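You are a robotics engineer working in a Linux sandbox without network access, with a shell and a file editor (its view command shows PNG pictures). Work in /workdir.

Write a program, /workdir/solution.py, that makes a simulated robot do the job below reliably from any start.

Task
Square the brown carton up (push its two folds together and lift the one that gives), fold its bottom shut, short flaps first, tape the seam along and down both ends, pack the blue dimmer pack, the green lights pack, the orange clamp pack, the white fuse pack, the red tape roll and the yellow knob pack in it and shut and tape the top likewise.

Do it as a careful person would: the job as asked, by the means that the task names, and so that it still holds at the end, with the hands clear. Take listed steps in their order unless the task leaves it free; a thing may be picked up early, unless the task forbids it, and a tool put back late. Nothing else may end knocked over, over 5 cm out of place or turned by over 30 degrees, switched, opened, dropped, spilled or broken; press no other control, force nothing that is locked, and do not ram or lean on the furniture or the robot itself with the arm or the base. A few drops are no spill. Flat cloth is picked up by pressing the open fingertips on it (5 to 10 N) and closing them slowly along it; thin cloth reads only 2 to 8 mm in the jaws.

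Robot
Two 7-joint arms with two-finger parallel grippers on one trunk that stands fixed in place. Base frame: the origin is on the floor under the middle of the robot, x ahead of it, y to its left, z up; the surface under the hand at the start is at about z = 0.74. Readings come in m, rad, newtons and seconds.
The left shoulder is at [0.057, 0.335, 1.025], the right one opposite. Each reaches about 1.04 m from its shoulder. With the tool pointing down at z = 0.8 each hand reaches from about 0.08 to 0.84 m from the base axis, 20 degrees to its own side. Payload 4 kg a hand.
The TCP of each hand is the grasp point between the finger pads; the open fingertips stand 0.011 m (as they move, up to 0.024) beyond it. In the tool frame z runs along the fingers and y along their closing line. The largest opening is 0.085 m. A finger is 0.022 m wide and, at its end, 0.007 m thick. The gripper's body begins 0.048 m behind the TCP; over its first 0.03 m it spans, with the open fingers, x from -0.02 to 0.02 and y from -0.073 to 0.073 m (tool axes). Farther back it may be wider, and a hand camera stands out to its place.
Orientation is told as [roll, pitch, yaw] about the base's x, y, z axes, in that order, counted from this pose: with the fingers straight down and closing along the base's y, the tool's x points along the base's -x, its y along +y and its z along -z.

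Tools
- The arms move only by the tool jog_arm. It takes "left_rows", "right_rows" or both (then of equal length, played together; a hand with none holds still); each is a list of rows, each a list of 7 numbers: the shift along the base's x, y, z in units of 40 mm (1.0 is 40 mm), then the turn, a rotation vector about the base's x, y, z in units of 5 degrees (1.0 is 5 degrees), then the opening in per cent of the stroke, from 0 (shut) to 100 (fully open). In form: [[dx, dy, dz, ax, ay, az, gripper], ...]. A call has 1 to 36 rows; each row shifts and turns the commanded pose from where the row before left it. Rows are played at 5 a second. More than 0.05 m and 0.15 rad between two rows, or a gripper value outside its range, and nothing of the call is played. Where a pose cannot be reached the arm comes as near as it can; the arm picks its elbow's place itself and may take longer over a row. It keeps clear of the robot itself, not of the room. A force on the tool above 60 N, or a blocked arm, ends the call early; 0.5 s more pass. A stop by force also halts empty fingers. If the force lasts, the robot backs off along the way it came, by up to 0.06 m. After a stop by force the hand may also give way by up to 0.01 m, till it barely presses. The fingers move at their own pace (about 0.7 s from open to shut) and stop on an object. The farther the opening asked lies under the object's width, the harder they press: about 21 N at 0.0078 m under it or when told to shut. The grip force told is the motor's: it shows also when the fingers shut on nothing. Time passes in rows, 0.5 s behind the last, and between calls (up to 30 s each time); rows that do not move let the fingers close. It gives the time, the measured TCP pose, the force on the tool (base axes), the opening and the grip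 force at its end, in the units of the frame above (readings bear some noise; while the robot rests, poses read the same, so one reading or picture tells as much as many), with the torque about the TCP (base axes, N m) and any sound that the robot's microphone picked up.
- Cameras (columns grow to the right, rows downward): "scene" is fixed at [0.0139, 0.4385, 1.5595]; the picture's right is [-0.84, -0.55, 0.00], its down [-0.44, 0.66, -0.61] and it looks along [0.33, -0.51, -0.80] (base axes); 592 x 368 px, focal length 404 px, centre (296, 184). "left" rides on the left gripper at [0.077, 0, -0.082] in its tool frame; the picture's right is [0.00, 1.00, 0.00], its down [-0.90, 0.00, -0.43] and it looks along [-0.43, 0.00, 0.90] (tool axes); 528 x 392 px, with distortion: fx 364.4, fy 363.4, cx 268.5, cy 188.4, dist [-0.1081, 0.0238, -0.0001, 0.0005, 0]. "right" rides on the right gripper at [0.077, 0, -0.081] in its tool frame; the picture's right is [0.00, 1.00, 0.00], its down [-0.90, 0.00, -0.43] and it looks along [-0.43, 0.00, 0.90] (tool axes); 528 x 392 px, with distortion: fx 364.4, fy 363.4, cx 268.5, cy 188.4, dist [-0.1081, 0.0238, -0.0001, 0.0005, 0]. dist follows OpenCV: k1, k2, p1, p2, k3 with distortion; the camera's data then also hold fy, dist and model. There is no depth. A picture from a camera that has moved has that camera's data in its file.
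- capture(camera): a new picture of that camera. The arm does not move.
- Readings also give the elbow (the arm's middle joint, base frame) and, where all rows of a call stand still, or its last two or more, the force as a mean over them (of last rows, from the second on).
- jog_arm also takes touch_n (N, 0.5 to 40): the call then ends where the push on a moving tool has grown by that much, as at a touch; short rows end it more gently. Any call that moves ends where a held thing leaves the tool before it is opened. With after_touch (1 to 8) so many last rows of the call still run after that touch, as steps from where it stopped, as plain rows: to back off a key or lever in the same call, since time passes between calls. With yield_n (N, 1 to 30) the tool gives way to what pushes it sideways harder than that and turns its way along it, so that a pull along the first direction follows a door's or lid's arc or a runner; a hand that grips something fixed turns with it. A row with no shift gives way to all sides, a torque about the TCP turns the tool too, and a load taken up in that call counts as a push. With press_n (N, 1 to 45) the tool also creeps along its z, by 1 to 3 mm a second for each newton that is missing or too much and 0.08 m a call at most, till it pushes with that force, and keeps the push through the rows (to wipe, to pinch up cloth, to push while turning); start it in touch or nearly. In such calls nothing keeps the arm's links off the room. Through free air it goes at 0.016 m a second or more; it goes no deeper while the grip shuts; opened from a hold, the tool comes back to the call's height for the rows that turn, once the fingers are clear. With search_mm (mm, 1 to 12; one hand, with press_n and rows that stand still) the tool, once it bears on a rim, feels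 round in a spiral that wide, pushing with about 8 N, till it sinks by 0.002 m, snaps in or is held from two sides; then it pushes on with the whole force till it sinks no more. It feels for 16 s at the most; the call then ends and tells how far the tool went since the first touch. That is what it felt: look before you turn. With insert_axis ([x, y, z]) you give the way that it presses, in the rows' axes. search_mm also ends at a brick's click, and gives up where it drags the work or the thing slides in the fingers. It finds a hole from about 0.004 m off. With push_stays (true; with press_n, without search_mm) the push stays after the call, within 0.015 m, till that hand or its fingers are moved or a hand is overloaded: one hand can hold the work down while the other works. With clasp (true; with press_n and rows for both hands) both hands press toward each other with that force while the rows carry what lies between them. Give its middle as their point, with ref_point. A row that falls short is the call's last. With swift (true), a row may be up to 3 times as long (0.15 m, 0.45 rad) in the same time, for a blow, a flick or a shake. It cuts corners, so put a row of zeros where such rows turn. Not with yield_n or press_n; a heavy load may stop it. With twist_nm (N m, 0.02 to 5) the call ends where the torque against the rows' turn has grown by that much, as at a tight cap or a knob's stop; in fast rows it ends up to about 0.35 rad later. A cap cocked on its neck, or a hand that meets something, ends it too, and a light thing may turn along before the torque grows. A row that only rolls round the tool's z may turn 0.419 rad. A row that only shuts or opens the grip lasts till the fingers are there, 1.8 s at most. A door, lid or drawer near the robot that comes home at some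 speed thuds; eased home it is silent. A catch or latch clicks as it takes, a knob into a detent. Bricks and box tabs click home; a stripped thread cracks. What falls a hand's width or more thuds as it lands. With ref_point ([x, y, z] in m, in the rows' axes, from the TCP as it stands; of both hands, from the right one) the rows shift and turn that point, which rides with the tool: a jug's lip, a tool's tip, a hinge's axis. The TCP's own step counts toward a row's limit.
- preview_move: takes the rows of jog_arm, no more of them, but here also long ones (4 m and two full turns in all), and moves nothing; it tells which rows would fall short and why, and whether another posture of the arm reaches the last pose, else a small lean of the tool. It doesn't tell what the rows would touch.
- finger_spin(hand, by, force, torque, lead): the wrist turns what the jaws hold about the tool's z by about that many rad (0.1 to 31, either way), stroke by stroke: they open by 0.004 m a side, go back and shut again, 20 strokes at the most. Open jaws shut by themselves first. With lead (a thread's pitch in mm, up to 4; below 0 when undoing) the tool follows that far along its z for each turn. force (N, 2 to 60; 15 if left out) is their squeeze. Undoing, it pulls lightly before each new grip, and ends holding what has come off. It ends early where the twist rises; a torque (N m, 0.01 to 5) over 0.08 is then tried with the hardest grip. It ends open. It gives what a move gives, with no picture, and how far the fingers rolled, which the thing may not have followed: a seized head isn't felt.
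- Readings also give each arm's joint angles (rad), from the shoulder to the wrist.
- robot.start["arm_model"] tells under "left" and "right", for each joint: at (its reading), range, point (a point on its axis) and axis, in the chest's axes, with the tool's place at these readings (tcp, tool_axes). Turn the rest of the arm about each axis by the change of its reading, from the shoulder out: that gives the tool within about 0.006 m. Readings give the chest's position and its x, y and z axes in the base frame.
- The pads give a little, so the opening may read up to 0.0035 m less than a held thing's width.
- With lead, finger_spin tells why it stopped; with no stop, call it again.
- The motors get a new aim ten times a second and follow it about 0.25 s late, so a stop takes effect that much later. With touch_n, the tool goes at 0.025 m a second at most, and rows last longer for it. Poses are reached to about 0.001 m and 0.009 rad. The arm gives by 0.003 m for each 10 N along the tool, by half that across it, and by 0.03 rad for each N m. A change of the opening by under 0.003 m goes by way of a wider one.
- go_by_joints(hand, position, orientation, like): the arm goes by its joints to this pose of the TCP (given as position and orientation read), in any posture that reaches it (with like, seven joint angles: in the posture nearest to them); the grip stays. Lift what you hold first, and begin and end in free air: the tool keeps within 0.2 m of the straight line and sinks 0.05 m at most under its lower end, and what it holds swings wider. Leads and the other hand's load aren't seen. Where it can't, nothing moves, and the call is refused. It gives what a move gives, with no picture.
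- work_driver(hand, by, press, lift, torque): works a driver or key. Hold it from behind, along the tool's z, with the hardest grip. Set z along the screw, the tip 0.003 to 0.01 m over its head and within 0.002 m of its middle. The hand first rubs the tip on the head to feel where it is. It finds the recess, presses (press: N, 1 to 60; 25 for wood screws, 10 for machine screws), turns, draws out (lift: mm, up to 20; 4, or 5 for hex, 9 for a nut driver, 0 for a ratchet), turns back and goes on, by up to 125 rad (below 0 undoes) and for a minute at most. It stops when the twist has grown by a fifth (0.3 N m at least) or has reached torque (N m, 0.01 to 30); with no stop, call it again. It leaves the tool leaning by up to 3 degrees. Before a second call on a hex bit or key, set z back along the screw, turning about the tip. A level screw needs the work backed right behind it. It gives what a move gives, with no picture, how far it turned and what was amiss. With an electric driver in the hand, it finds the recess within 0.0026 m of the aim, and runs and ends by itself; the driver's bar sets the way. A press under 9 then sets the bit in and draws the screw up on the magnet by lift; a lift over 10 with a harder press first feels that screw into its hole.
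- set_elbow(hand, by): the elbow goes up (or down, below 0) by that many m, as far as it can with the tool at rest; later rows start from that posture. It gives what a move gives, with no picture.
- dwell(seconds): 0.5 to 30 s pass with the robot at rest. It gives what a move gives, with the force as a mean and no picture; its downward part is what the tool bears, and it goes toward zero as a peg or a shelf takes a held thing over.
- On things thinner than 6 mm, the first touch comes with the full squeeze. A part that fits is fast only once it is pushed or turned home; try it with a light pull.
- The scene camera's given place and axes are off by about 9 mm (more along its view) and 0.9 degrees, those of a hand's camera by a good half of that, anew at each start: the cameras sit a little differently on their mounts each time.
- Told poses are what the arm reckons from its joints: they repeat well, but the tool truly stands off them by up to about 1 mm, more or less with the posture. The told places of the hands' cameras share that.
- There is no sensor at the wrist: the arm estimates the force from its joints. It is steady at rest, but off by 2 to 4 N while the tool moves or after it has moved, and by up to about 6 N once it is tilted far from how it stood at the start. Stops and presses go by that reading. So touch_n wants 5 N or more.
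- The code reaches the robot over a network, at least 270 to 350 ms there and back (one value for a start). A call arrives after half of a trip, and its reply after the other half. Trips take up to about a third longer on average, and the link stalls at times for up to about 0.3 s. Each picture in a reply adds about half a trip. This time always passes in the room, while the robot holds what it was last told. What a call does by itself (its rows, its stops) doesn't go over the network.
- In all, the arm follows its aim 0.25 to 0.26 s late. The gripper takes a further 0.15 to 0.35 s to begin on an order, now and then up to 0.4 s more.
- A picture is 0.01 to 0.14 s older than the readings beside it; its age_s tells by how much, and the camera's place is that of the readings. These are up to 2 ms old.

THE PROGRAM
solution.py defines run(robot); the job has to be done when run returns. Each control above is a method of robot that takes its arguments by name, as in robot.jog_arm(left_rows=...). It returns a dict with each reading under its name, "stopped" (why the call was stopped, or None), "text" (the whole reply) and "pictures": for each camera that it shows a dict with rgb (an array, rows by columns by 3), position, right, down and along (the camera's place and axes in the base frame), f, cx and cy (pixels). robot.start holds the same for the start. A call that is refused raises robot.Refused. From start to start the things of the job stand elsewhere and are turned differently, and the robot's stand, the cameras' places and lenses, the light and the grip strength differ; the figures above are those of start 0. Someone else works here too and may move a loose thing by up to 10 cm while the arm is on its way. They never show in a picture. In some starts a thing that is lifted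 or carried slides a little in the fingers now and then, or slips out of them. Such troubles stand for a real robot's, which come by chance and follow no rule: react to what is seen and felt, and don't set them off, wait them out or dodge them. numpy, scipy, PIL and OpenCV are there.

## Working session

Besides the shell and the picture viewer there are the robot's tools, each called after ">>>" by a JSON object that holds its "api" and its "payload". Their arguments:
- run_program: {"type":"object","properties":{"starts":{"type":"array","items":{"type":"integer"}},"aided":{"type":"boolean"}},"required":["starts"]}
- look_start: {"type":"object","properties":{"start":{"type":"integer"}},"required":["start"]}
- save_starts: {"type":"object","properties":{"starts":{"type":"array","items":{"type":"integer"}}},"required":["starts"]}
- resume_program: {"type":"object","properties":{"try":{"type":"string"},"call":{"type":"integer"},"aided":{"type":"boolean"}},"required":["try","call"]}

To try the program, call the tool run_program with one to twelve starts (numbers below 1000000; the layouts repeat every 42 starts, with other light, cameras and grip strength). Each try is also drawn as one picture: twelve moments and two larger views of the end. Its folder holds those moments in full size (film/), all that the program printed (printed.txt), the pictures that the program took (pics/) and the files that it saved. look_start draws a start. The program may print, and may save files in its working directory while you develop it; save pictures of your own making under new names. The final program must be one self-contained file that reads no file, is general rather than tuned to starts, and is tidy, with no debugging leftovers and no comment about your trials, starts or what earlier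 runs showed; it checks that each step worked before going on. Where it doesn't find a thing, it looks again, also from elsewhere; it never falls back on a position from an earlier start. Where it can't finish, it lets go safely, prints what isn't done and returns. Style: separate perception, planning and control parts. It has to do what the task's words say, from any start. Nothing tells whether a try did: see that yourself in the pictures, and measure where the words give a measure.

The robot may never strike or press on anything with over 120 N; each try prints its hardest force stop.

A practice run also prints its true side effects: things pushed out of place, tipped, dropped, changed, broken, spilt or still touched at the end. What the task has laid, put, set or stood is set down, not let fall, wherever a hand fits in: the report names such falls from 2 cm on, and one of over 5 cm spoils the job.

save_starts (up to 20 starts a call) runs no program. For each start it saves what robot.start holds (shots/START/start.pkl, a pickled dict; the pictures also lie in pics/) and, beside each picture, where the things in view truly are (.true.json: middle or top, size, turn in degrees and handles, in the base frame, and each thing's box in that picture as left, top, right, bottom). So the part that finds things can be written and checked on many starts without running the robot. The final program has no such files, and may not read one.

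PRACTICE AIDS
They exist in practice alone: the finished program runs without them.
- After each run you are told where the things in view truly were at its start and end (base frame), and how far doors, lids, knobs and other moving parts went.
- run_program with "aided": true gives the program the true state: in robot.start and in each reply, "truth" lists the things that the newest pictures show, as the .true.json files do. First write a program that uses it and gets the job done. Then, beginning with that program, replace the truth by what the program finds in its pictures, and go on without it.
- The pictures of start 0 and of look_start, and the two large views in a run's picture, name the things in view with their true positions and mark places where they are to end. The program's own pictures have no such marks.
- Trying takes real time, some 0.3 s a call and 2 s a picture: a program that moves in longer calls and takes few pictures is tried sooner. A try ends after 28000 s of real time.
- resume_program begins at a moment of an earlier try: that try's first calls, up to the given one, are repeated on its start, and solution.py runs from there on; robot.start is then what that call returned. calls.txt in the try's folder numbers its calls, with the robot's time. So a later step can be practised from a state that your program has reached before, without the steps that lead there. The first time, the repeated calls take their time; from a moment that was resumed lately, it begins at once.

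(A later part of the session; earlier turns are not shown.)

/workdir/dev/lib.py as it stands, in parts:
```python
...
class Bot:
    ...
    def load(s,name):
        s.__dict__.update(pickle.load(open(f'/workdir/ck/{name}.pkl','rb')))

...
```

```bash
cd /workdir; ls; ls dev ck tmp | head -80; cat dev/lib.py
```

```text
__pycache__
ck
dev
pics
runs
shots
solution.py
start0
tmp
ck:

dev:
cam.py
e1.py
e2.py
kin.py
lib.py
mk.sh
show.sh

tmp:
a.png
b.png
c.png
k.py
m.py
mont.py
tab.py
tab2.py
import numpy as np, time, pickle, cv2
from scipy.spatial.transform import Rotation as Rot
np.set_printoptions(precision=4,suppress=True,linewidth=160)
R0=np.diag([-1.,1,-1])
def ori(rpy): return Rot.from_euler('xyz',rpy).as_matrix()@R0
def deg(r,p,y): return ori(np.radians([r,p,y]))
def rx(a): return Rot.from_euler('x',a,degrees=True).as_matrix()
def ry(a): return Rot.from_euler('y',a,degrees=True).as_matrix()
def rz(a): return Rot.from_euler('z',a,degrees=True).as_matrix()
def V(*a): return np.array(a,float)
def T(p=(0,0,0),R=np.eye(3)):
    M=np.eye(4);M[:3,:3]=R;M[:3,3]=p;return M
inv=np.linalg.inv
def rotvec(R): return Rot.from_matrix(R).as_rotvec()
def lerp(A,B,s):
    return T(A[:3,3]+(B[:3,3]-A[:3,3])*s,Rot.from_rotvec(rotvec(B[:3,:3]@A[:3,:3].T)*s).as_matrix()@A[:3,:3])
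def aim(z,x):
    z=V(*z);z/=np.linalg.norm(z);x=V(*x);x=x-z*(x@z);x/=np.linalg.norm(x)
    return np.array([x,np.cross(z,x),z]).T
H=('left','right')
class Bot:
    def __init__(s,robot):
        s.r=robot; s.last=robot.start; s.n=0
        s.cmd={h:s.pose(h) for h in H}; s.g={h:100. for h in H}; s.truth={}
        s.note(robot.start)
    def note(s,r):
        for t in r.get('truth') or []: s.truth[t['name']]=t
    def call(s,name,**k):
        r=getattr(s.r,name)(**k); s.n+=1; s.note(r)
        if 'left_position' in r:
            s.last=r
            with open('log.txt','a') as f: f.write(repr((s.n,name,k,{a:b for a,b in r.items() if a not in ('text','pictures')}))+'\n')
        return r
    def pose(s,h): return T(s.last[h+'_position'],ori(s.last[h+'_orientation']))
    def F(s,h): return np.array(s.last[h+'_ft_force'])
    def M(s,h): return np.array(s.last[h+'_wrist_torque'])
    def rows(s,paths,v,w):
        n=max(len(p) for p in paths.values())
        cur=dict(s.cmd); out={h:[] for h in paths}; poses={h:[] for h in paths}
        for i in range(n):
            tgt={h:p[min(i,len(p)-1)] for h,p in paths.items()}
            k=1
            for h in paths:
                k=max(k,np.linalg.norm(tgt[h][:3,3]-cur[h][:3,3])/(v*0.2),np.linalg.norm(rotvec(tgt[h][:3,:3]@cur[h][:3,:3].T))/(w*0.2))
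            k=int(np.ceil(k-1e-6))
            for h in paths:
                d=(tgt[h][:3,3]-cur[h][:3,3])/k/0.04; a=np.degrees(rotvec(tgt[h][:3,:3]@cur[h][:3,:3].T))/k/5
                for j in range(k):
                    out[h].append([*map(float,d),*map(float,a),float(s.g[h])]); poses[h].append(lerp(cur[h],tgt[h],(j+1)/k))
                cur[h]=tgt[h]
        return out,poses
    def move(s,left=None,right=None,v=0.22,w=0.7,gl=None,gr=None,say=None,**opt):
        if gl is not None: s.g['left']=gl
        if gr is not None: s.g['right']=gr
        paths={h:(p if isinstance(p,list) else [p]) for h,p in (('left',left),('right',right)) if p is not None}
        out,poses=s.rows(paths,v,w)
        n=len(next(iter(out.values())))
        for i in range(0,n,36):
            r=s.call('jog_arm',**{h+'_rows':out[h][i:i+36] for h in out},**opt)
            for h in out: s.cmd[h]=poses[h][min(i+36,n)-1]
            if r['stopped']:
                print('  STOP',r['stopped'])
                if 'blocked' in r['stopped']: raise RuntimeError(r['stopped'])
                for h in out: s.cmd[h]=s.pose(h)
                break
        for h in out:
            e=s.pose(h)[:3,3]-s.cmd[h][:3,3]; a=np.degrees(rotvec(s.pose(h)[:3,:3]@s.cmd[h][:3,:3].T))
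            if say or np.linalg.norm(e)>0.03 or np.linalg.norm(a)>6:
                print(f"[{s.n}] {say or 'OFF'} {h} p",s.pose(h)[:3,3],'err',(e*1000).round(1),a.round(1),'F',s.F(h),'M',s.M(h),'w',s.last[h+'_width'],s.last[h+'_grasp_force'],'el',np.array(s.last[h+'_elbow']).round(2))
        extra=[l for l in r['text'].split('\n') if not l.startswith(('t:','left_','right_','chest','left joints','right joints','hardest','stops so'))]
        if extra: print('  TEXT',extra)
        return r
    def grip(s,left=None,right=None,say=None):
        k={h:[s.cmd[h]] for h,g in (('left',left),('right',right)) if g is not None}
        return s.move(**k,gl=left,gr=right,say=say)
    def shift(s,h,d,**k): return s.move(**{h:T(d)@s.cmd[h]},**k)
    def cap(s,c,name=None):
        r=s.call('capture',camera=c)
        return r['pictures'][c]
    def carton(s,tag=''):
        t=s.truth
        c=t.get('brown carton',{})
        print(f'[{s.n}]',tag,c.get('centre'),c.get('yaw'),c.get('tilt'),' '.join(f"{''.join(w[0] for w in n.split()[2:])}={x['now']:.1f}" for n,x in sorted(t.items()) if 'now' in x and (abs(x['now'])>0.6) and n.split()[2:] not in (['back','wall'],['right','wall'])),'FL',s.F('left'),'FR',s.F('right'))
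    def save(s,name):
        pickle.dump({k:v for k,v in s.__dict__.items() if k!='r'},open(f'/workdir/ck/{name}.pkl','wb')); print('CHECKPOINT',name,s.n)
    def load(s,name):
        s.__dict__.update(pickle.load(open(f'/workdir/ck/{name}.pkl','rb')))

import sys,traceback
def run(robot):
    out=sys.stdout; sys.stdout=open('out.txt','w')
    try: main(robot)
    except Exception: traceback.print_exc(file=sys.stdout)
    sys.stdout.close(); sys.stdout=out
```

```bash
cd /workdir; cat dev/kin.py; cat dev/e2.py; cat dev/mk.sh dev/show.sh; cat dev/cam.py
```

```text
class Kin:
    """Batched kinematics: q is (N,7)."""
    def __init__(s,m,chest=(0,0,1.0248)):
        s.q0=np.array(m['at']); s.lim=np.array(m['range']); s.pt=np.array(m['point'])+chest
        s.ax=np.array(m['axis']); s.ax/=np.linalg.norm(s.ax,axis=1)[:,None]
        u,_,vt=np.linalg.svd(np.array(m['tool_axes']).T)
        s.M=T(np.array(m['tcp'])+chest,u@vt)
        s.K=np.array([np.cross(np.eye(3),a) for a in s.ax]); s.K2=s.K@s.K
    def fk(s,q):
        q=np.atleast_2d(q); N=len(q); d=q-s.q0
        Rs=np.eye(3)+np.sin(d)[...,None,None]*s.K+(1-np.cos(d))[...,None,None]*s.K2
        R=np.broadcast_to(np.eye(3),(N,3,3));t=np.zeros((N,3));P=np.empty((N,7,3));A=np.empty((N,7,3))
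        for i in range(7):
            P[:,i]=R@s.pt[i]+t;A[:,i]=R@s.ax[i]
            R=R@Rs[:,i]; t=P[:,i]-R@s.pt[i]
        p=R@s.M[:3,3]+t; R=R@s.M[:3,:3]
        J=np.concatenate([np.cross(A,p[:,None]-P),A],2).transpose(0,2,1)
        return p,R,P,J
    def step(s,q,G,lam=1e-5,cap=0.5):
        p,R,P,J=s.fk(q)
        e=np.concatenate([G[:3,3]-p,Rot.from_matrix(G[:3,:3]@R.transpose(0,2,1)).as_rotvec()],1)
        dq=(J.transpose(0,2,1)@np.linalg.solve(J@J.transpose(0,2,1)+lam*np.eye(6),e[...,None]))[...,0]
        dq/=np.maximum(1,np.abs(dq).max(1,keepdims=True)/cap)
        return q+dq,np.abs(e).max(1)
    def postures(s,G,n=400):
        q=np.random.default_rng(0).uniform(s.lim[:,0],s.lim[:,1],(n,7))
        for i in range(25): q,e=s.step(q,G,1e-3 if i<18 else 1e-5)
        q=(q+np.pi)%(2*np.pi)-np.pi
        return q[(e<1e-3)&(s.margin(q)>0.05)]
    def margin(s,q): return np.minimum(q-s.lim[:,0],s.lim[:,1]-q).min(-1)
    def follow(s,q,path):
        out=[];err=[]
        for G in path:
            q,_=s.step(q,G); q,e=s.step(q,G); out.append(q);err.append(e)
        return np.stack(out,1),np.stack(err,1)
    def spheres(s,q):
        p,R,P,J=s.fk(q)
        seg=lambda a,b,ts:[a+(b-a)*t for t in ts]
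        c=seg(P[:,1],P[:,3],(.4,.6,.8,1))+seg(P[:,3],P[:,5],(.25,.5,.75,1))
        hand=np.array([[0,0,-.25],[0,0,-.18],[0,0,-.11],[.055,.02,-.17],[.055,-.02,-.17],[.08,0,-.085]])
        c=np.concatenate([np.stack(c,1),p[:,None]+hand@R.transpose(0,2,1)],1)
        return c,np.array([.052,.052,.056,.062,.052,.048,.048,.052,.046,.046,.045,.033,.033,.024])
def densify(path,d=0.03,a=0.12):
    out=[path[0]]
    for B in path[1:]:
        A=out[-1]
        k=int(max(np.linalg.norm(B[:3,3]-A[:3,3])/d,np.linalg.norm(rotvec(B[:3,:3]@A[:3,:3].T))/a))+1
        out+=[lerp(A,B,(j+1)/k) for j in range(k)]
    return out
class Room:
    def __init__(s,dx=0,dy=0): s.dx=dx;s.dy=dy
    def dist(s,c):
        x=c[...,0]-s.dx;y=c[...,1]-s.dy;z=c[...,2]-0.74
        wall=y+0.725
        leaf=np.maximum.reduce([(0.555-x)*0.8+z*0.58,z-0.27,y-0.03,-0.42-y])
        mast=np.hypot(c[...,0]+0.05,c[...,1])-0.04
        base=np.hypot(np.hypot(c[...,0]-0.06,np.abs(c[...,1])-0.33),np.maximum(z-0.22,0))-0.05
        return np.minimum.reduce([wall,leaf,z,mast,base])
def clearance(k,q,room,other=None):
    c,r=k.spheres(q); d=room.dist(c)-r
    d[:,8:]+=0.04
    if other is not None:
        oc,orr=other
        d=np.minimum(d,(np.linalg.norm(c[:,:,None]-oc,axis=-1)-orr).min(-1)-r+0.02)
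    return d.min(1)
def rate(k,Q,E,room):
    N,L,_=Q.shape; q=Q.reshape(-1,7)
    cl=clearance(k,q,room).reshape(N,L).min(1)
    mg=k.margin(Q).min(1)
    jump=np.abs(np.diff(Q,axis=1)).max((1,2)) if L>1 else 0*mg
    cost=np.maximum(0,0.08-cl)/0.03+np.maximum(0,0.3-mg)/0.12+np.maximum(0,jump-0.22)/0.1
    cost+=100*(cl<0.02)+100*(mg<0.06)+100*(E.max(1)>0.02)
    return cost,cl,mg,jump
class Bot2(Bot):
    def __init__(s,robot,dx=0,dy=0):
        super().__init__(robot); s.room=Room(dx,dy)
        am=robot.start.get('arm_model') or pickle.load(open('/workdir/shots/19/start.pkl','rb'))['arm_model']
        s.k={h:Kin(am[h]) for h in H}
    def q(s,h): return np.array(s.last[h+'_joint angles'])
    def ready(s,h,path,lift=None):
        """bring the arm to path[0] in a posture from which the path can be followed"""
        k=s.k[h]; path=densify(path); q0=s.q(h)
        lead=densify([s.cmd[h],path[0]])
        Q,E=k.follow(q0[None],lead+path); c0,cl,mg,jp=rate(k,Q,E,s.room)
        if c0[0]<0.8:
            return s.move(**{h:path[0]})
        qs=k.postures(path[0]); Q,E=k.follow(qs,path); c,cl,mg,jp=rate(k,Q,E,s.room)
        o='left' if h=='right' else 'right'; oc,orr=s.k[o].spheres(s.q(o))
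        ts=np.linspace(0,1,25)[:,None]
        tr=q0+(qs-q0)[:,None]*ts
        tc=clearance(k,tr.reshape(-1,7),s.room,(oc[0],orr)).reshape(len(qs),-1).min(1)
        z=k.fk(tr.reshape(-1,7))[0][:,2].reshape(len(qs),-1); sink=np.minimum(z[:,0],z[:,-1])-z.min(1)
        c=c+0.3*np.linalg.norm(qs-q0,axis=1)+100*(tc<0.02)+np.maximum(0,sink-0.01)/0.02
        i=c.argmin()
        if c0[0]<c[i]: return s.move(**{h:path[0]})
        print('posture',h,qs[i].round(2),'cost %.1f clear %.3f margin %.2f jump %.2f transit %.3f sink %.3f (direct %.1f)'%(c[i],cl[i],mg[i],jp[i],tc[i],sink[i],c0[0]))
        if c[i]>100: raise RuntimeError('no posture')
        return s.joints(h,qs[i],path[0])
    def joints(s,h,q,G):
        k=s.k[h]; q0=s.q(h); n=int(np.abs(q-q0).max()/1.0)+1
        for j in range(1,n+1):
            qq=q0+(q-q0)*j/n; p,R,_,_=k.fk(qq); M=T(p[0],R[0]) if j<n else G
            r=s.call('go_by_joints',hand=h,position=[float(x) for x in M[:3,3]],orientation=[float(x) for x in Rot.from_matrix(M[:3,:3]@R0).as_euler('xyz')],like=[float(x) for x in qq])
            if r['stopped'] or np.abs(s.q(h)-qq).max()>0.1: print('  joints',r['stopped'],s.q(h),qq)
        s.cmd[h]=G
def at(p,R,off): return T(V(*p)-R@V(*off),R)
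def main(robot):
    b=Bot2(robot)
    X=0.37
    # fingertip support function, left hand, on free table
    for g,tipz,hw in ((100,0.011,0.0495),(0,0.024,0.007)):
        for ax,a in (('x',0),('x',-20),('x',-40),('y',15),('y',35)):
            R=(rx(a) if ax=='x' else ry(a))@R0
            pts=np.array([[sx*0.011,sy*hw,tipz] for sx in (-1,1) for sy in (-1,1)])
            low=(pts@R.T)[:,2].min()
            b.move(left=T([0.33,0.33,0.74-low+0.02],R),gl=g)
            b.move(left=T([0.33,0.33,0.74-low-0.005],R),v=0.03)
            M=b.pose('left'); print(g,ax,a,'corner z',((pts@M[:3,:3].T)[:,2].min()+M[2,3]).round(4),b.F('left'),b.last['left_width'])
            b.shift('left',[0,0,0.04])
    b.shift('left',[0,0,0.12],gl=100)
    RL=lambda a: rx(-a)@rz(-90)@R0
    RR=lambda a: rx(a)@R0
    lo=(-0.011,0,0.011)
    ro=(0,-0.0425,0.011)
    YL=-0.025
    def ang(): return b.truth['brown carton left wall']['now']
    b.ready('left',[at([X,YL+0.005,0.90],RL(6),lo),at([X,YL+0.005,0.7435],RL(6),lo),at([X,YL+0.005,0.75],RL(30),lo)])
    b.ready('right',[at([X,-0.375,0.88],RR(25),ro),at([X,-0.375,0.7485],RR(25),ro),at([X,-0.2,0.88],RR(35),ro)])
    zl,zr=0.7425,0.747
    b.move(left=at([X,YL+0.003,zl],RL(6),lo),right=at([X,-0.37,zr],RR(25),ro),v=0.1)
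    b.cap('scene')
    def rep(t): b.carton(t+str((b.pose('left')@[*lo,1])[1:3])+str((b.pose('right')@[*ro,1])[1:3]))
    for d in (10,13,16):
        d*=0.001
        b.move(left=at([X,YL-d,zl],RL(6),lo),right=at([X,-0.365+d,zr],RR(25),ro),v=0.02);rep('push')
    for a in (4,8,12,16,20,30,45,60,75,90,100,110):
        t=np.radians(a); d=np.interp(a,[8,20,45],[0.016,0.005,0.002]); e=max(0,a-40)*0.5
        b.move(left=at([X,YL-d,zl+0.022*(np.sin(np.radians(6+e))-0.1)],RL(6+e),lo),right=at([X,-0.225+d-0.14*np.cos(t),zr-0.005+0.14*np.sin(t)],RR(25+a*0.1),ro),v=0.03);rep(f'a{a}')
        if a==20 and ang()<10: return
        if a in (45,90): b.cap('scene')
    b.cap('right');b.cap('scene')
    for i in range(4):
        b.shift('right',[0,-0.03,0.0],v=0.05);b.carton('back')
    b.cap('scene')
    for i in range(2):
        b.call('dwell',seconds=3);b.carton()
#!/bin/bash
cd /workdir; cat dev/lib.py dev/kin.py "$@" > solution.py; python3 -m py_compile solution.py
#!/bin/bash
cd /workdir; date; d=$(ls -d runs/* | tail -1); echo $d; cut -c1-230 $d/out.txt; python3 tmp/mont.py tmp/b.png ${1:-3} ${2:-1} $(ls $d/pics/*.png | grep -v /000_)
import json,cv2,numpy as np
class Cam:
    def __init__(s,f):
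        d=json.load(open(f[:-4]+'.json')); s.d=d; s.im=cv2.imread(f)
        s.p=np.array(d['position']); s.R=np.array([d['right'],d['down'],d['along']]).T
        s.K=np.array([[d['f'],0,d['cx']],[0,d.get('fy',d['f']),d['cy']],[0,0,1]]); s.D=np.array(d.get('dist',[0]*5),float)
    def ray(s,u,v):
        x=cv2.undistortPoints(np.array([[[u,v]]],float),s.K,s.D)[0,0]
        r=s.R@np.array([x[0],x[1],1]); return r/np.linalg.norm(r)
    def onz(s,u,v,z):
        r=s.ray(u,v); return s.p+r*(z-s.p[2])/r[2]
    def proj(s,P):
        P=(np.atleast_2d(P)-s.p)@s.R
        return cv2.projectPoints(P.reshape(-1,1,3),np.zeros(3),np.zeros(3),s.K,s.D)[0][:,0]
    def plane(s,o,ex,ey,w,h,res):
        a,b=np.meshgrid(np.arange(int(w/res))*res,np.arange(int(h/res))*res)
        P=np.array(o)+a[...,None]*np.array(ex)+b[...,None]*np.array(ey)
        uv=s.proj(P.reshape(-1,3)).reshape(*a.shape,2).astype(np.float32)
        return cv2.remap(s.im,uv[...,0],uv[...,1],cv2.INTER_CUBIC)
def tri(obs):
    A=np.zeros((3,3));b=np.zeros(3)
    for c,u,v in obs:
        r=c.ray(u,v);M=np.eye(3)-np.outer(r,r);A+=M;b+=M@c.p
    return np.linalg.solve(A,b)
```

View /workdir/start0/pics/000_scene.png

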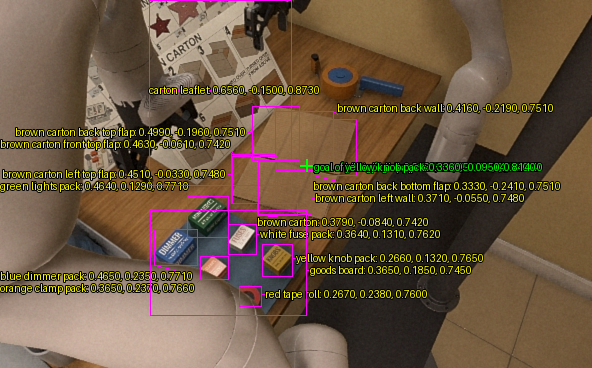

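```bash
cd /workdir; ls runs; ls runs/012*; ls runs/012*/film runs/012*/pics; cat dev/e1.py; python3 -c "
import json
for t in json.load(open('shots/19/pics/000_scene.true.json')): print(t)
" 2>/dev/null || ls shots/19 shots/19/*; ls pics
```

```text
002_start1
005_start19
006_start19
007_start19
008_start19
009_start19
010_start19
011_start19
012_start19
calls.txt
film
film.png
log.txt
out.txt
pics
printed.txt
solution.py
runs/012_start19/film:
00_0s.png
01_11s.png
02_23s.png
03_36s.png
04_48s.png
05_61s.png
06_74s.png
07_85s.png
08_94s.png
09_99s.png
10_105s.png
11_113s.png

runs/012_start19/pics:
000_left.json
000_left.png
000_right.json
000_right.png
000_scene.json
000_scene.png
052_scene.json
052_scene.png
065_scene.json
065_scene.png
070_scene.json
070_scene.png
073_right.json
073_right.png
074_scene.json
074_scene.png
080_scene.json
080_scene.png
def run(robot):
    b=Bot(robot)
    b.move(right=T([0.355,-0.542,0.90],R0),say='over')
    b.cap('right')
    b.move(right=T([0.355,-0.542,0.772],R0),gr=60,say='down')
    b.cap('right')
    b.grip(right=0,say='grip')
    b.shift('right',[0,0,0.02],v=0.05,say='lift')
    b.cap('right'); print(b.truth['blue tape gun'])
    b.shift('right',[0,0,0.15],v=0.1,say='lift')
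    b.cap('right'); print(b.truth['blue tape gun'])
    print(b.call('dwell',seconds=3)['text'])
    b.cap('right'); print(b.truth['blue tape gun'])
    # roll to working pose
    b.move(right=T([0.30,-0.30,1.05],rx(90)@R0),say='rolled')
    b.cap('right'); print(b.truth['blue tape gun'])
    b.cap('scene')
    b.move(right=T([0.30,-0.25,1.0],rx(90)@R0),left=T([0.47,-0.13,1.0],rx(-90)@ry(-20)@R0),say='look')
    b.cap('left'); b.cap('scene');print(b.truth['blue tape gun'])
time_s
things
```

View /workdir/runs/012_start19/film.png

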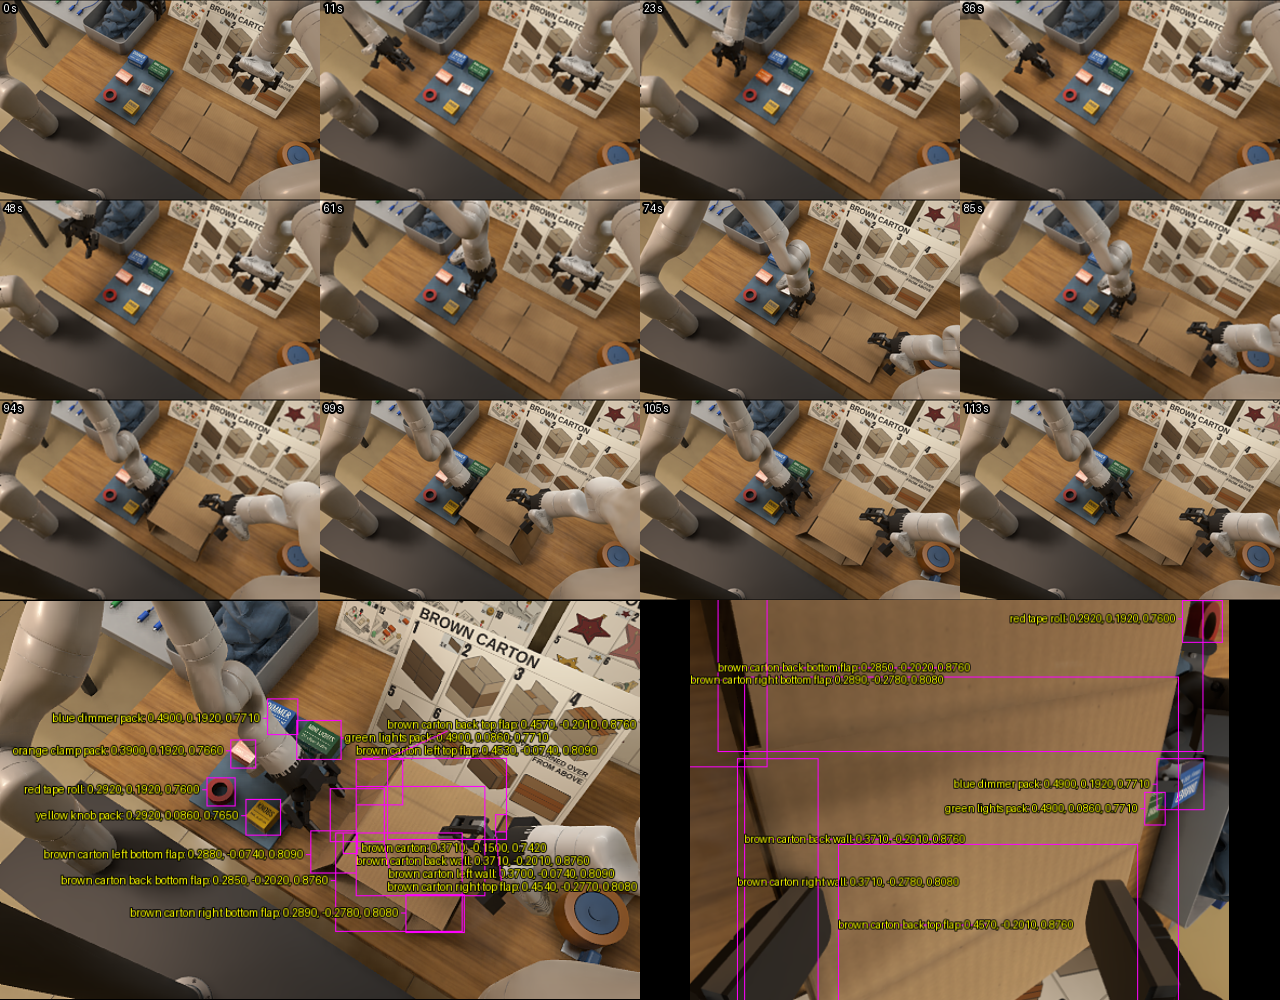

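```bash
cd /workdir; python3 -c "
import json
for t in json.load(open('shots/19/pics/000_scene.true.json'))['things']: print(t)
"; cat runs/012*/out.txt | cut -c1-200; cat runs/012*/calls.txt | cut -c1-80 | tail -40; ls shots/19/pics
```

```text
{'name': 'brown carton', 'centre': [0.37, -0.125, 0.742], 'size': [0.2, 0.101, 0.004], 'yaw': -90.0, 'tilt': 0, 'foot_top_z': [0.74, 0.743]}
{'name': 'blue dimmer pack', 'centre': [0.49, 0.192, 0.771], 'size': [0.072, 0.05, 0.04], 'yaw': -88.0, 'tilt': 0, 'foot_top_z': [0.751, 0.791], 'box': [236, 90, 275, 129]}
{'name': 'brown carton inside', 'top': [0.325, -0.125, 0.813], 'size': [0.188, 0.128], 'yaw': -90.0}
{'name': 'green lights pack', 'centre': [0.49, 0.086, 0.771], 'size': [0.076, 0.052, 0.04], 'yaw': -92.0, 'tilt': 0, 'foot_top_z': [0.751, 0.791], 'box': [274, 110, 315, 151]}
{'name': 'orange clamp pack', 'centre': [0.39, 0.192, 0.766], 'size': [0.06, 0.042, 0.03], 'yaw': -93.0, 'tilt': 0, 'foot_top_z': [0.751, 0.781], 'box': [213, 126, 247, 159]}
{'name': 'white fuse pack', 'centre': [0.39, 0.086, 0.762], 'size': [0.054, 0.036, 0.022], 'yaw': -86.0, 'tilt': 0, 'foot_top_z': [0.751, 0.773], 'box': [255, 152, 284, 179]}
{'name': 'red tape roll', 'centre': [0.292, 0.192, 0.76], 'size': [0.054, 0.054, 0.019], 'yaw': -90.0, 'tilt': 0, 'foot_top_z': [0.751, 0.77], 'box': [191, 163, 217, 189]}
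{'name': 'yellow knob pack', 'centre': [0.292, 0.086, 0.765], 'size': [0.046, 0.046, 0.028], 'yaw': -94.0, 'tilt': 0, 'foot_top_z': [0.751, 0.779], 'box': [227, 183, 259, 216]}
{'name': 'carton leaflet', 'centre': [0.66, -0.195, 0.873], 'size': [0.42, 0.193, 0.265], 'yaw': -90.0, 'tilt': 0, 'foot_top_z': [0.74, 1.005], 'box': [337, 0, 579, 219]}
{'name': 'brown carton back top flap', 'centre': [0.456, -0.265, 0.751], 'handles': [[0.484, -0.265, 0.751]], 'moves': 'turns', 'axis': [0.0, 1.0, 0.0], 'pivot': [0.421, -0.265, 0.751], 'now': 0.0, 'shut_open': [90.0, 0.0], 'box': [378, 189, 478, 262]}
{'name': 'brown carton back wall', 'centre': [0.37, -0.265, 0.751], 'moves': 'turns', 'axis': [-1.0, 0.0, 0.0], 'pivot': [0.37, -0.365, 0.749], 'now': 178.0, 'shut_open': [90.0, 0.0], 'box': [352, 213, 465, 307]}
{'name': 'brown carton front top flap', 'centre': [0.456, -0.125, 0.742], 'handles': [[0.484, -0.125, 0.742]], 'moves': 'turns', 'axis': [0.0, -1.0, 0.0], 'pivot': [0.421, -0.125, 0.742], 'now': 0.0, 'shut_open': [90.0, 0.0], 'box': [337, 160, 392, 214]}
{'name': 'brown carton left top flap', 'centre': [0.452, -0.095, 0.748], 'handles': [[0.48, -0.095, 0.748]], 'moves': 'turns', 'axis': [0.0, 1.0, -0.03], 'pivot': [0.417, -0.095, 0.748], 'now': 0.0, 'shut_open': [90.0, 0.0], 'box': [320, 160, 390, 214]}
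{'name': 'brown carton left wall', 'centre': [0.37, -0.095, 0.748], 'moves': 'turns', 'axis': [-1.0, 0.0, 0.0], 'pivot': [0.37, -0.165, 0.749], 'now': 2.0, 'shut_open': [90.0, 0.0], 'box': [295, 184, 375, 251]}
{'name': 'goods board', 'centre': [0.39, 0.14, 0.745], 'size': [0.2, 0.29, 0.011], 'yaw': -90.0, 'tilt': 0, 'foot_top_z': [0.74, 0.751], 'box': [175, 105, 322, 231]}
{'name': 'brown carton back bottom flap', 'centre': [0.284, -0.265, 0.751], 'handles': [[0.256, -0.297, 0.751]], 'moves': 'turns', 'axis': [0.0, -1.0, 0.0], 'pivot': [0.319, -0.265, 0.751], 'now': 0.0, 'shut_open': [90.0, 0.0], 'box': [336, 254, 441, 338]}
100 x 0 corner z 0.7397 [ 0.2  0.4 13.2] 0.0857
100 x -20 corner z 0.7374 [0.7 1.9 6.4] 0.0859
100 x -40 corner z 0.736 [1.8 0.4 0.9] 0.0859
100 y 15 corner z 0.7395 [ 0.9 -0.5 14.8] 0.0857
100 y 35 corner z 0.7399 [ 1.2  0.9 14. ] 0.0857
0 x 0 corner z 0.7399 [ 0.5 -0.6 14.7] 0.0
0 x -20 corner z 0.7387 [ 0.6 -0.4 11.8] 0.0
0 x -40 corner z 0.7382 [-2.   1.3 10.9] 0.0
0 y 15 corner z 0.7397 [ 0.8 -0.9 14.5] 0.0
0 y 35 corner z 0.7398 [ 0.6 -0.1 14.3] 0.0
posture left [ 0.16  0.66 -0.98  1.74 -2.56 -0.98  0.24] cost 1.9 clear 0.064 margin 0.38 jump 0.20 transit 0.114 sink 0.000 (direct 102.8)
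posture right [-0.49  0.32 -0.08  2.09  2.68 -0.96  0.73] cost 1.2 clear 0.121 margin 0.29 jump 0.08 transit 0.126 sink 0.000 (direct 104.1)
[41] push[-0.0266  0.7425][-0.364   0.7483] [0.371, -0.126, 0.742] -90.0 0 lw=2.6 FL [ 0.5 12.   4.6] FR [ -1.6 -14.7  -1.2]
[42] push[-0.0264  0.7424][-0.3638  0.7488] [0.371, -0.126, 0.742] -90.0 0 lw=2.8 FL [ 0.8 16.5  6.1] FR [ -2.7 -18.2  -0.9]
[43] push[-0.0265  0.7423][-0.3643  0.7489] [0.371, -0.126, 0.742] -89.0 0 lw=2.8 FL [ 1.1 21.4  8.5] FR [ -4.4 -23.3  -0.6]
[44] a4[-0.0264  0.7423][-0.3635  0.7537] [0.372, -0.126, 0.742] -89.0 0 lw=4.8 FL [ 0.8 21.2  8. ] FR [ -1.6 -25.   -0.6]
[45] a8[-0.0264  0.7423][-0.3622  0.764 ] [0.372, -0.126, 0.742] -89.0 0 lw=9.1 FL [ 0.8 21.7  8.1] FR [ -1.3 -23.3   1.5]
[46] a12[-0.0263  0.7423][-0.3605  0.7736] [0.372, -0.126, 0.742] -90.0 0 lw=13.2 FL [ 0.6 15.6  5.6] FR [ -0.1 -17.1   0.5]
[47] a16[-0.0264  0.7423][-0.3583  0.7828] [0.371, -0.126, 0.742] -90.0 0 lw=16.9 FL [ 0.8 10.4  3. ] FR [ -3.1 -11.7  -1.1]
[48] a20[-0.0262  0.7423][-0.3565  0.7913] [0.371, -0.126, 0.743] -90.0 1 lw=19.2 FL [1.1 6.  1.1] FR [-1.7 -6.2 -1. ]
[49] a30[-0.0257  0.742 ][-0.3463  0.8132] [0.371, -0.126, 0.742] -90.0 0 lw=29.7 FL [1.  5.6 0.5] FR [-2.5 -5.7 -1.2]
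[50] a45[-0.0249  0.743 ][-0.3235  0.8423] [0.37, -0.126, 0.742] -90.0 0 lw=45.1 FL [ 0.8  3.8 -2.8] FR [-0.4 -3.6 -1.7]
[52] a60[-0.0251  0.7458][-0.2956  0.8648] [0.37, -0.126, 0.744] -90.0 1 lw=60.8 FL [ 1.3  2.  -2.1] FR [-1.8 -2.8 -2.2]
[53] a75[-0.0258  0.7489][-0.2614  0.8793] [0.37, -0.127, 0.746] -90.0 2 lw=77.3 FL [ 0.1  2.  -2.7] FR [-2.4 -2.5  2.6]
[54] a90[-0.0268  0.7517][-0.2238  0.8826] [0.37, -0.127, 0.748] -90.0 3 lw=95.4 FL [ 0.3  1.8 -1.6] FR [-1.  -1.6 -1.1]
[56] a100[-0.026   0.7549][-0.2011  0.88  ] [0.37, -0.127, 0.749] -90.0 4 lw=105.2 FL [ 2.8  3.7 -0.8] FR [-2.1 -4.8  0.4]
[57] a110[-0.0267  0.7603][-0.1772  0.8747] [0.371, -0.151, 0.754] -90.0 7 lw=124.4 FL [-0.1  2.1 13.5] FR [-2.3 -1.8  1.6]
[60] back [0.371, -0.15, 0.742] -90.0 0 lw=107.5 FL [-0.1  2.1 11.6] FR [-2.2  1.9  3.3]
[61] back [0.371, -0.15, 0.742] -90.0 0 lw=96.0 FL [ 0.6  1.6 12.1] FR [-1.9  0.8  5.6]
[62] back [0.371, -0.15, 0.742] -90.0 0 lw=83.3 FL [ 0.4  1.5 11.6] FR [-0.9 -1.6  6.8]
[63] back [0.371, -0.15, 0.742] -90.0 0 lw=68.7 FL [ 0.9  1.4 11.6] FR [-2.6 -1.4  2.2]
[65]  [0.371, -0.15, 0.742] -90.0 0 lw=68.4 FL [ 0.3  1.1 11.6] FR [-2.9 -1.2  1.7]
[66]  [0.371, -0.15, 0.742] -90.0 0 lw=68.4 FL [ 0.4  1.  11.2] FR [-3.3 -1.2  1.6]
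27 41.9 s jog_arm
28 43.4 s jog_arm
29 45.2 s jog_arm
30 46.2 s jog_arm
31 47.7 s jog_arm
32 51.0 s go_by_joints
33 54.2 s go_by_joints
34 57.6 s go_by_joints
35 60.8 s go_by_joints
36 64.1 s go_by_joints
37 67.3 s go_by_joints
38 70.7 s go_by_joints
39 73.2 s jog_arm
40 73.5 s capture
41 75.3 s jog_arm
42 76.4 s jog_arm
43 77.5 s jog_arm
44 78.5 s jog_arm
45 79.7 s jog_arm
46 81.0 s jog_arm
47 82.2 s jog_arm
48 83.5 s jog_arm
49 85.3 s jog_arm
50 87.3 s jog_arm
51 87.7 s capture
52 90.1 s jog_arm
53 92.3 s jog_arm
54 94.4 s jog_arm
55 94.7 s capture
56 96.5 s jog_arm
57 98.2 s jog_arm
58 98.5 s capture
59 99.0 s capture
60 100.7 s jog_arm
61 102.2 s jog_arm
62 103.6 s jog_arm
63 105.0 s jog_arm
64 105.3 s capture
65 109.3 s dwell
66 113.2 s dwell
000_left.json
000_left.png
000_left.true.json
000_right.json
000_right.png
000_right.true.json
000_scene.json
000_scene.png
000_scene.true.json
```

```bash
cd /workdir; for d in runs/00[5-9]*; do echo $d; ls $d/pics | grep png | tr '\n' ' '; echo; done; cat tmp/mont.py
```

```text
runs/005_start19
000_left.png 000_right.png 000_scene.png 002_right.png 004_right.png 007_right.png 010_right.png 012_right.png 014_right.png 017_right.png 021_right.png 
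runs/006_start19
000_left.png 000_right.png 000_scene.png 002_right.png 005_right.png 008_right.png 011_right.png 013_right.png 016_right.png 017_scene.png 019_left.png 020_scene.png 
runs/007_start19
000_left.png 000_right.png 000_scene.png 002_scene.png 004_right.png 005_left.png 006_scene.png 011_scene.png 016_scene.png 020_scene.png 022_scene.png 027_scene.png 
runs/008_start19
000_left.png 000_right.png 000_scene.png 011_right.png 012_left.png 013_scene.png 017_scene.png 021_scene.png 025_scene.png 027_scene.png 032_scene.png 
runs/009_start19
000_left.png 000_right.png 000_scene.png 009_right.png 010_left.png 011_scene.png 015_scene.png 021_scene.png 
import sys,cv2,numpy as np
# usage: mont.py out cols scale files...
out,cols,sc=sys.argv[1],int(sys.argv[2]),float(sys.argv[3])
ims=[]
for f in sys.argv[4:]:
    im=cv2.imread(f); im=cv2.resize(im,None,fx=sc,fy=sc,interpolation=cv2.INTER_CUBIC if sc>1 else cv2.INTER_AREA)
    cv2.putText(im,f.split('/')[-1][:-4],(4,16),0,0.55,(0,255,255),1,cv2.LINE_AA); ims.append(im)
H=max(i.shape[0] for i in ims);W=max(i.shape[1] for i in ims)
ims=[cv2.copyMakeBorder(i,0,H-i.shape[0],0,W-i.shape[1],0) for i in ims]
while len(ims)%cols: ims.append(np.zeros_like(ims[0]))
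cv2.imwrite(out,np.vstack([np.hstack(ims[i:i+cols]) for i in range(0,len(ims),cols)]))
```

```bash
cd /workdir; python3 tmp/mont.py tmp/b.png 3 1.1 runs/005*/pics/0{02,04,07,10,12,14}_right.png runs/006*/pics/{017_scene,019_left,020_scene}.png
```

```text
(no output)
```

View /workdir/tmp/b.png

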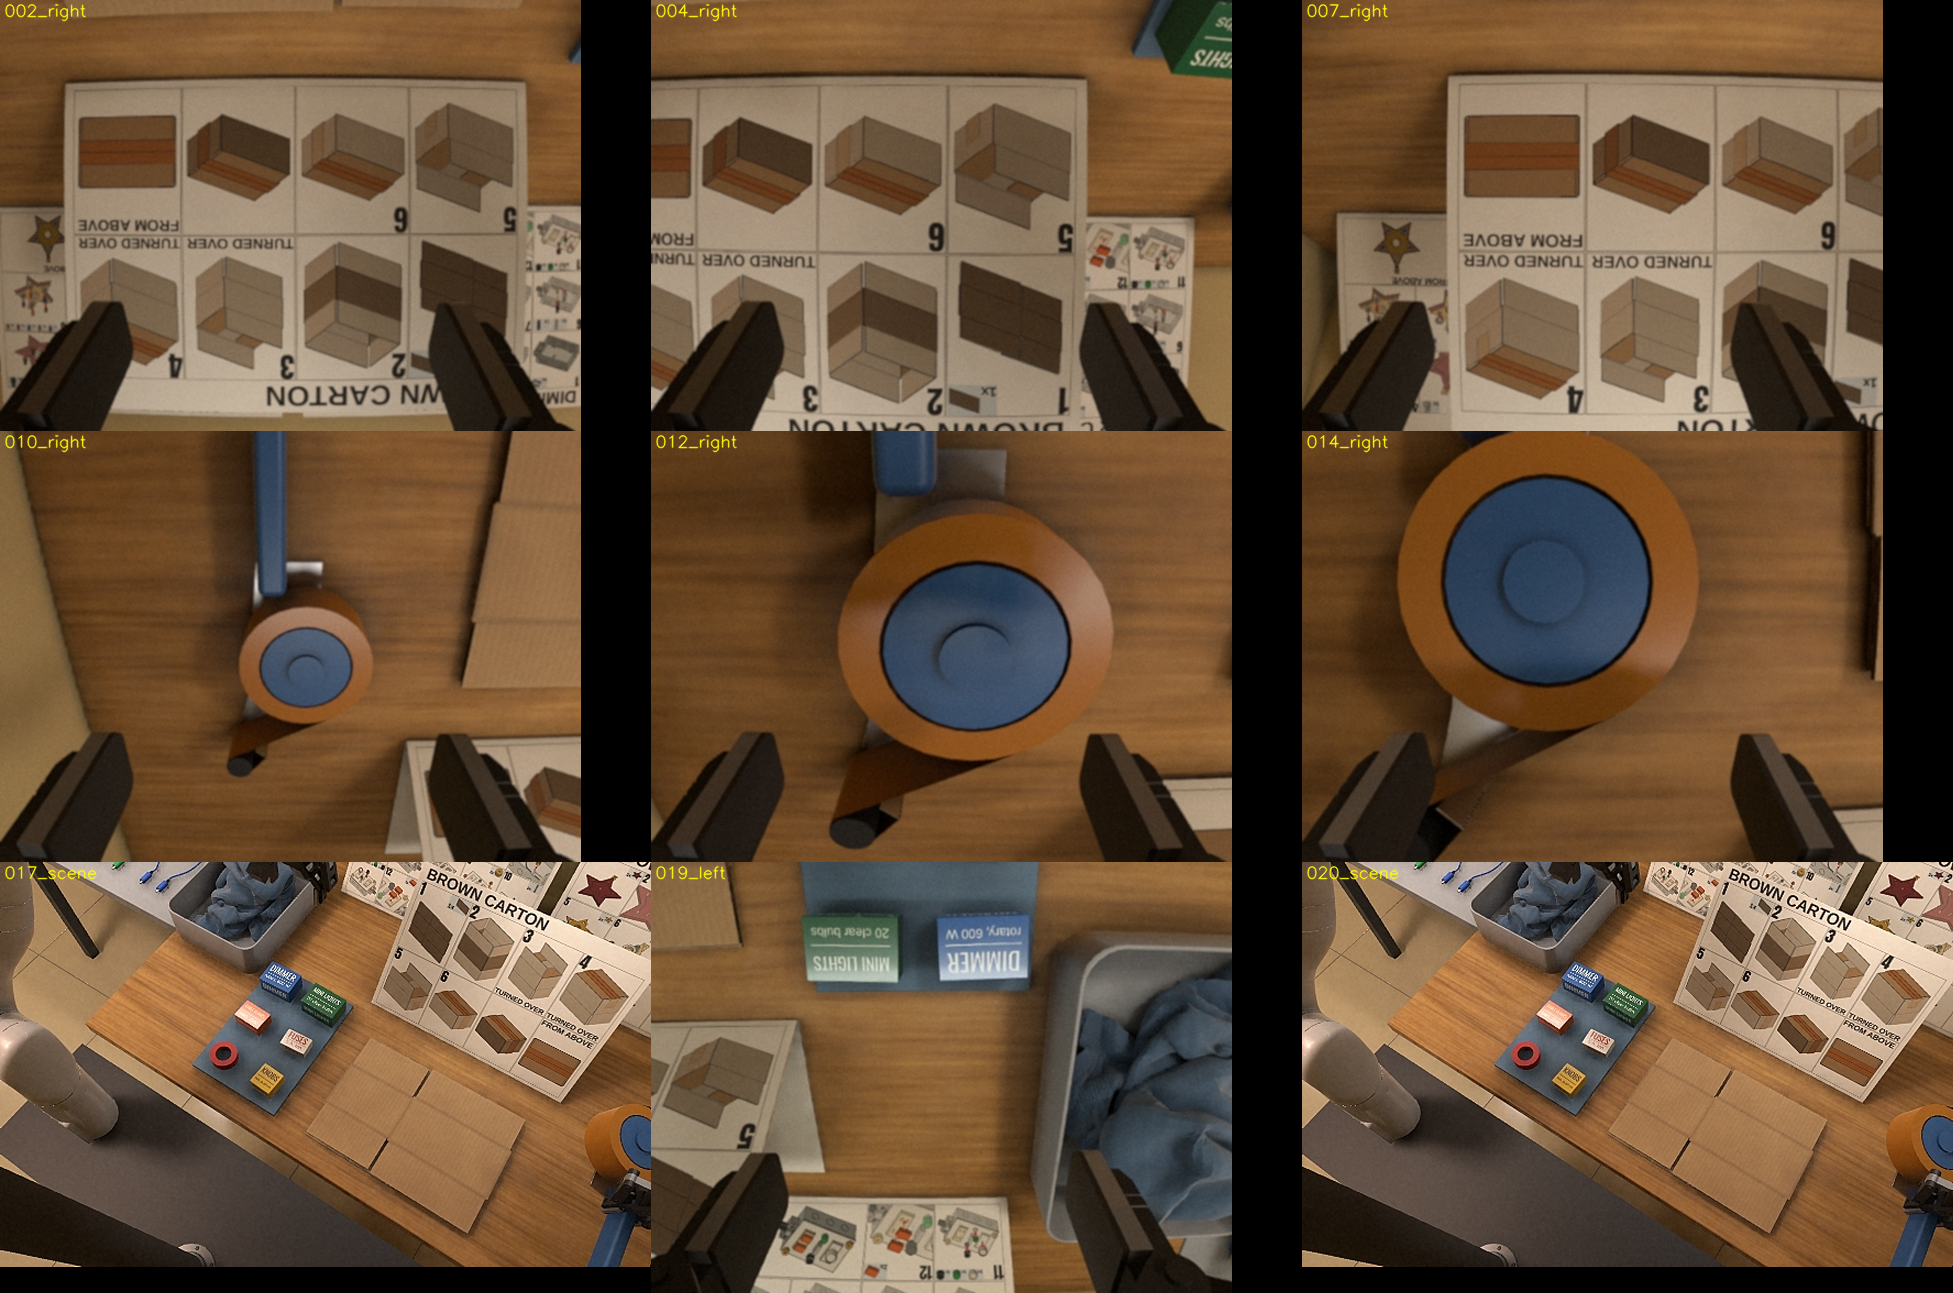

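```bash
cd /workdir; python3 tmp/mont.py tmp/b.png 2 1.8 runs/005*/pics/0{17,21}_right.png
```

```text
(no output)
```

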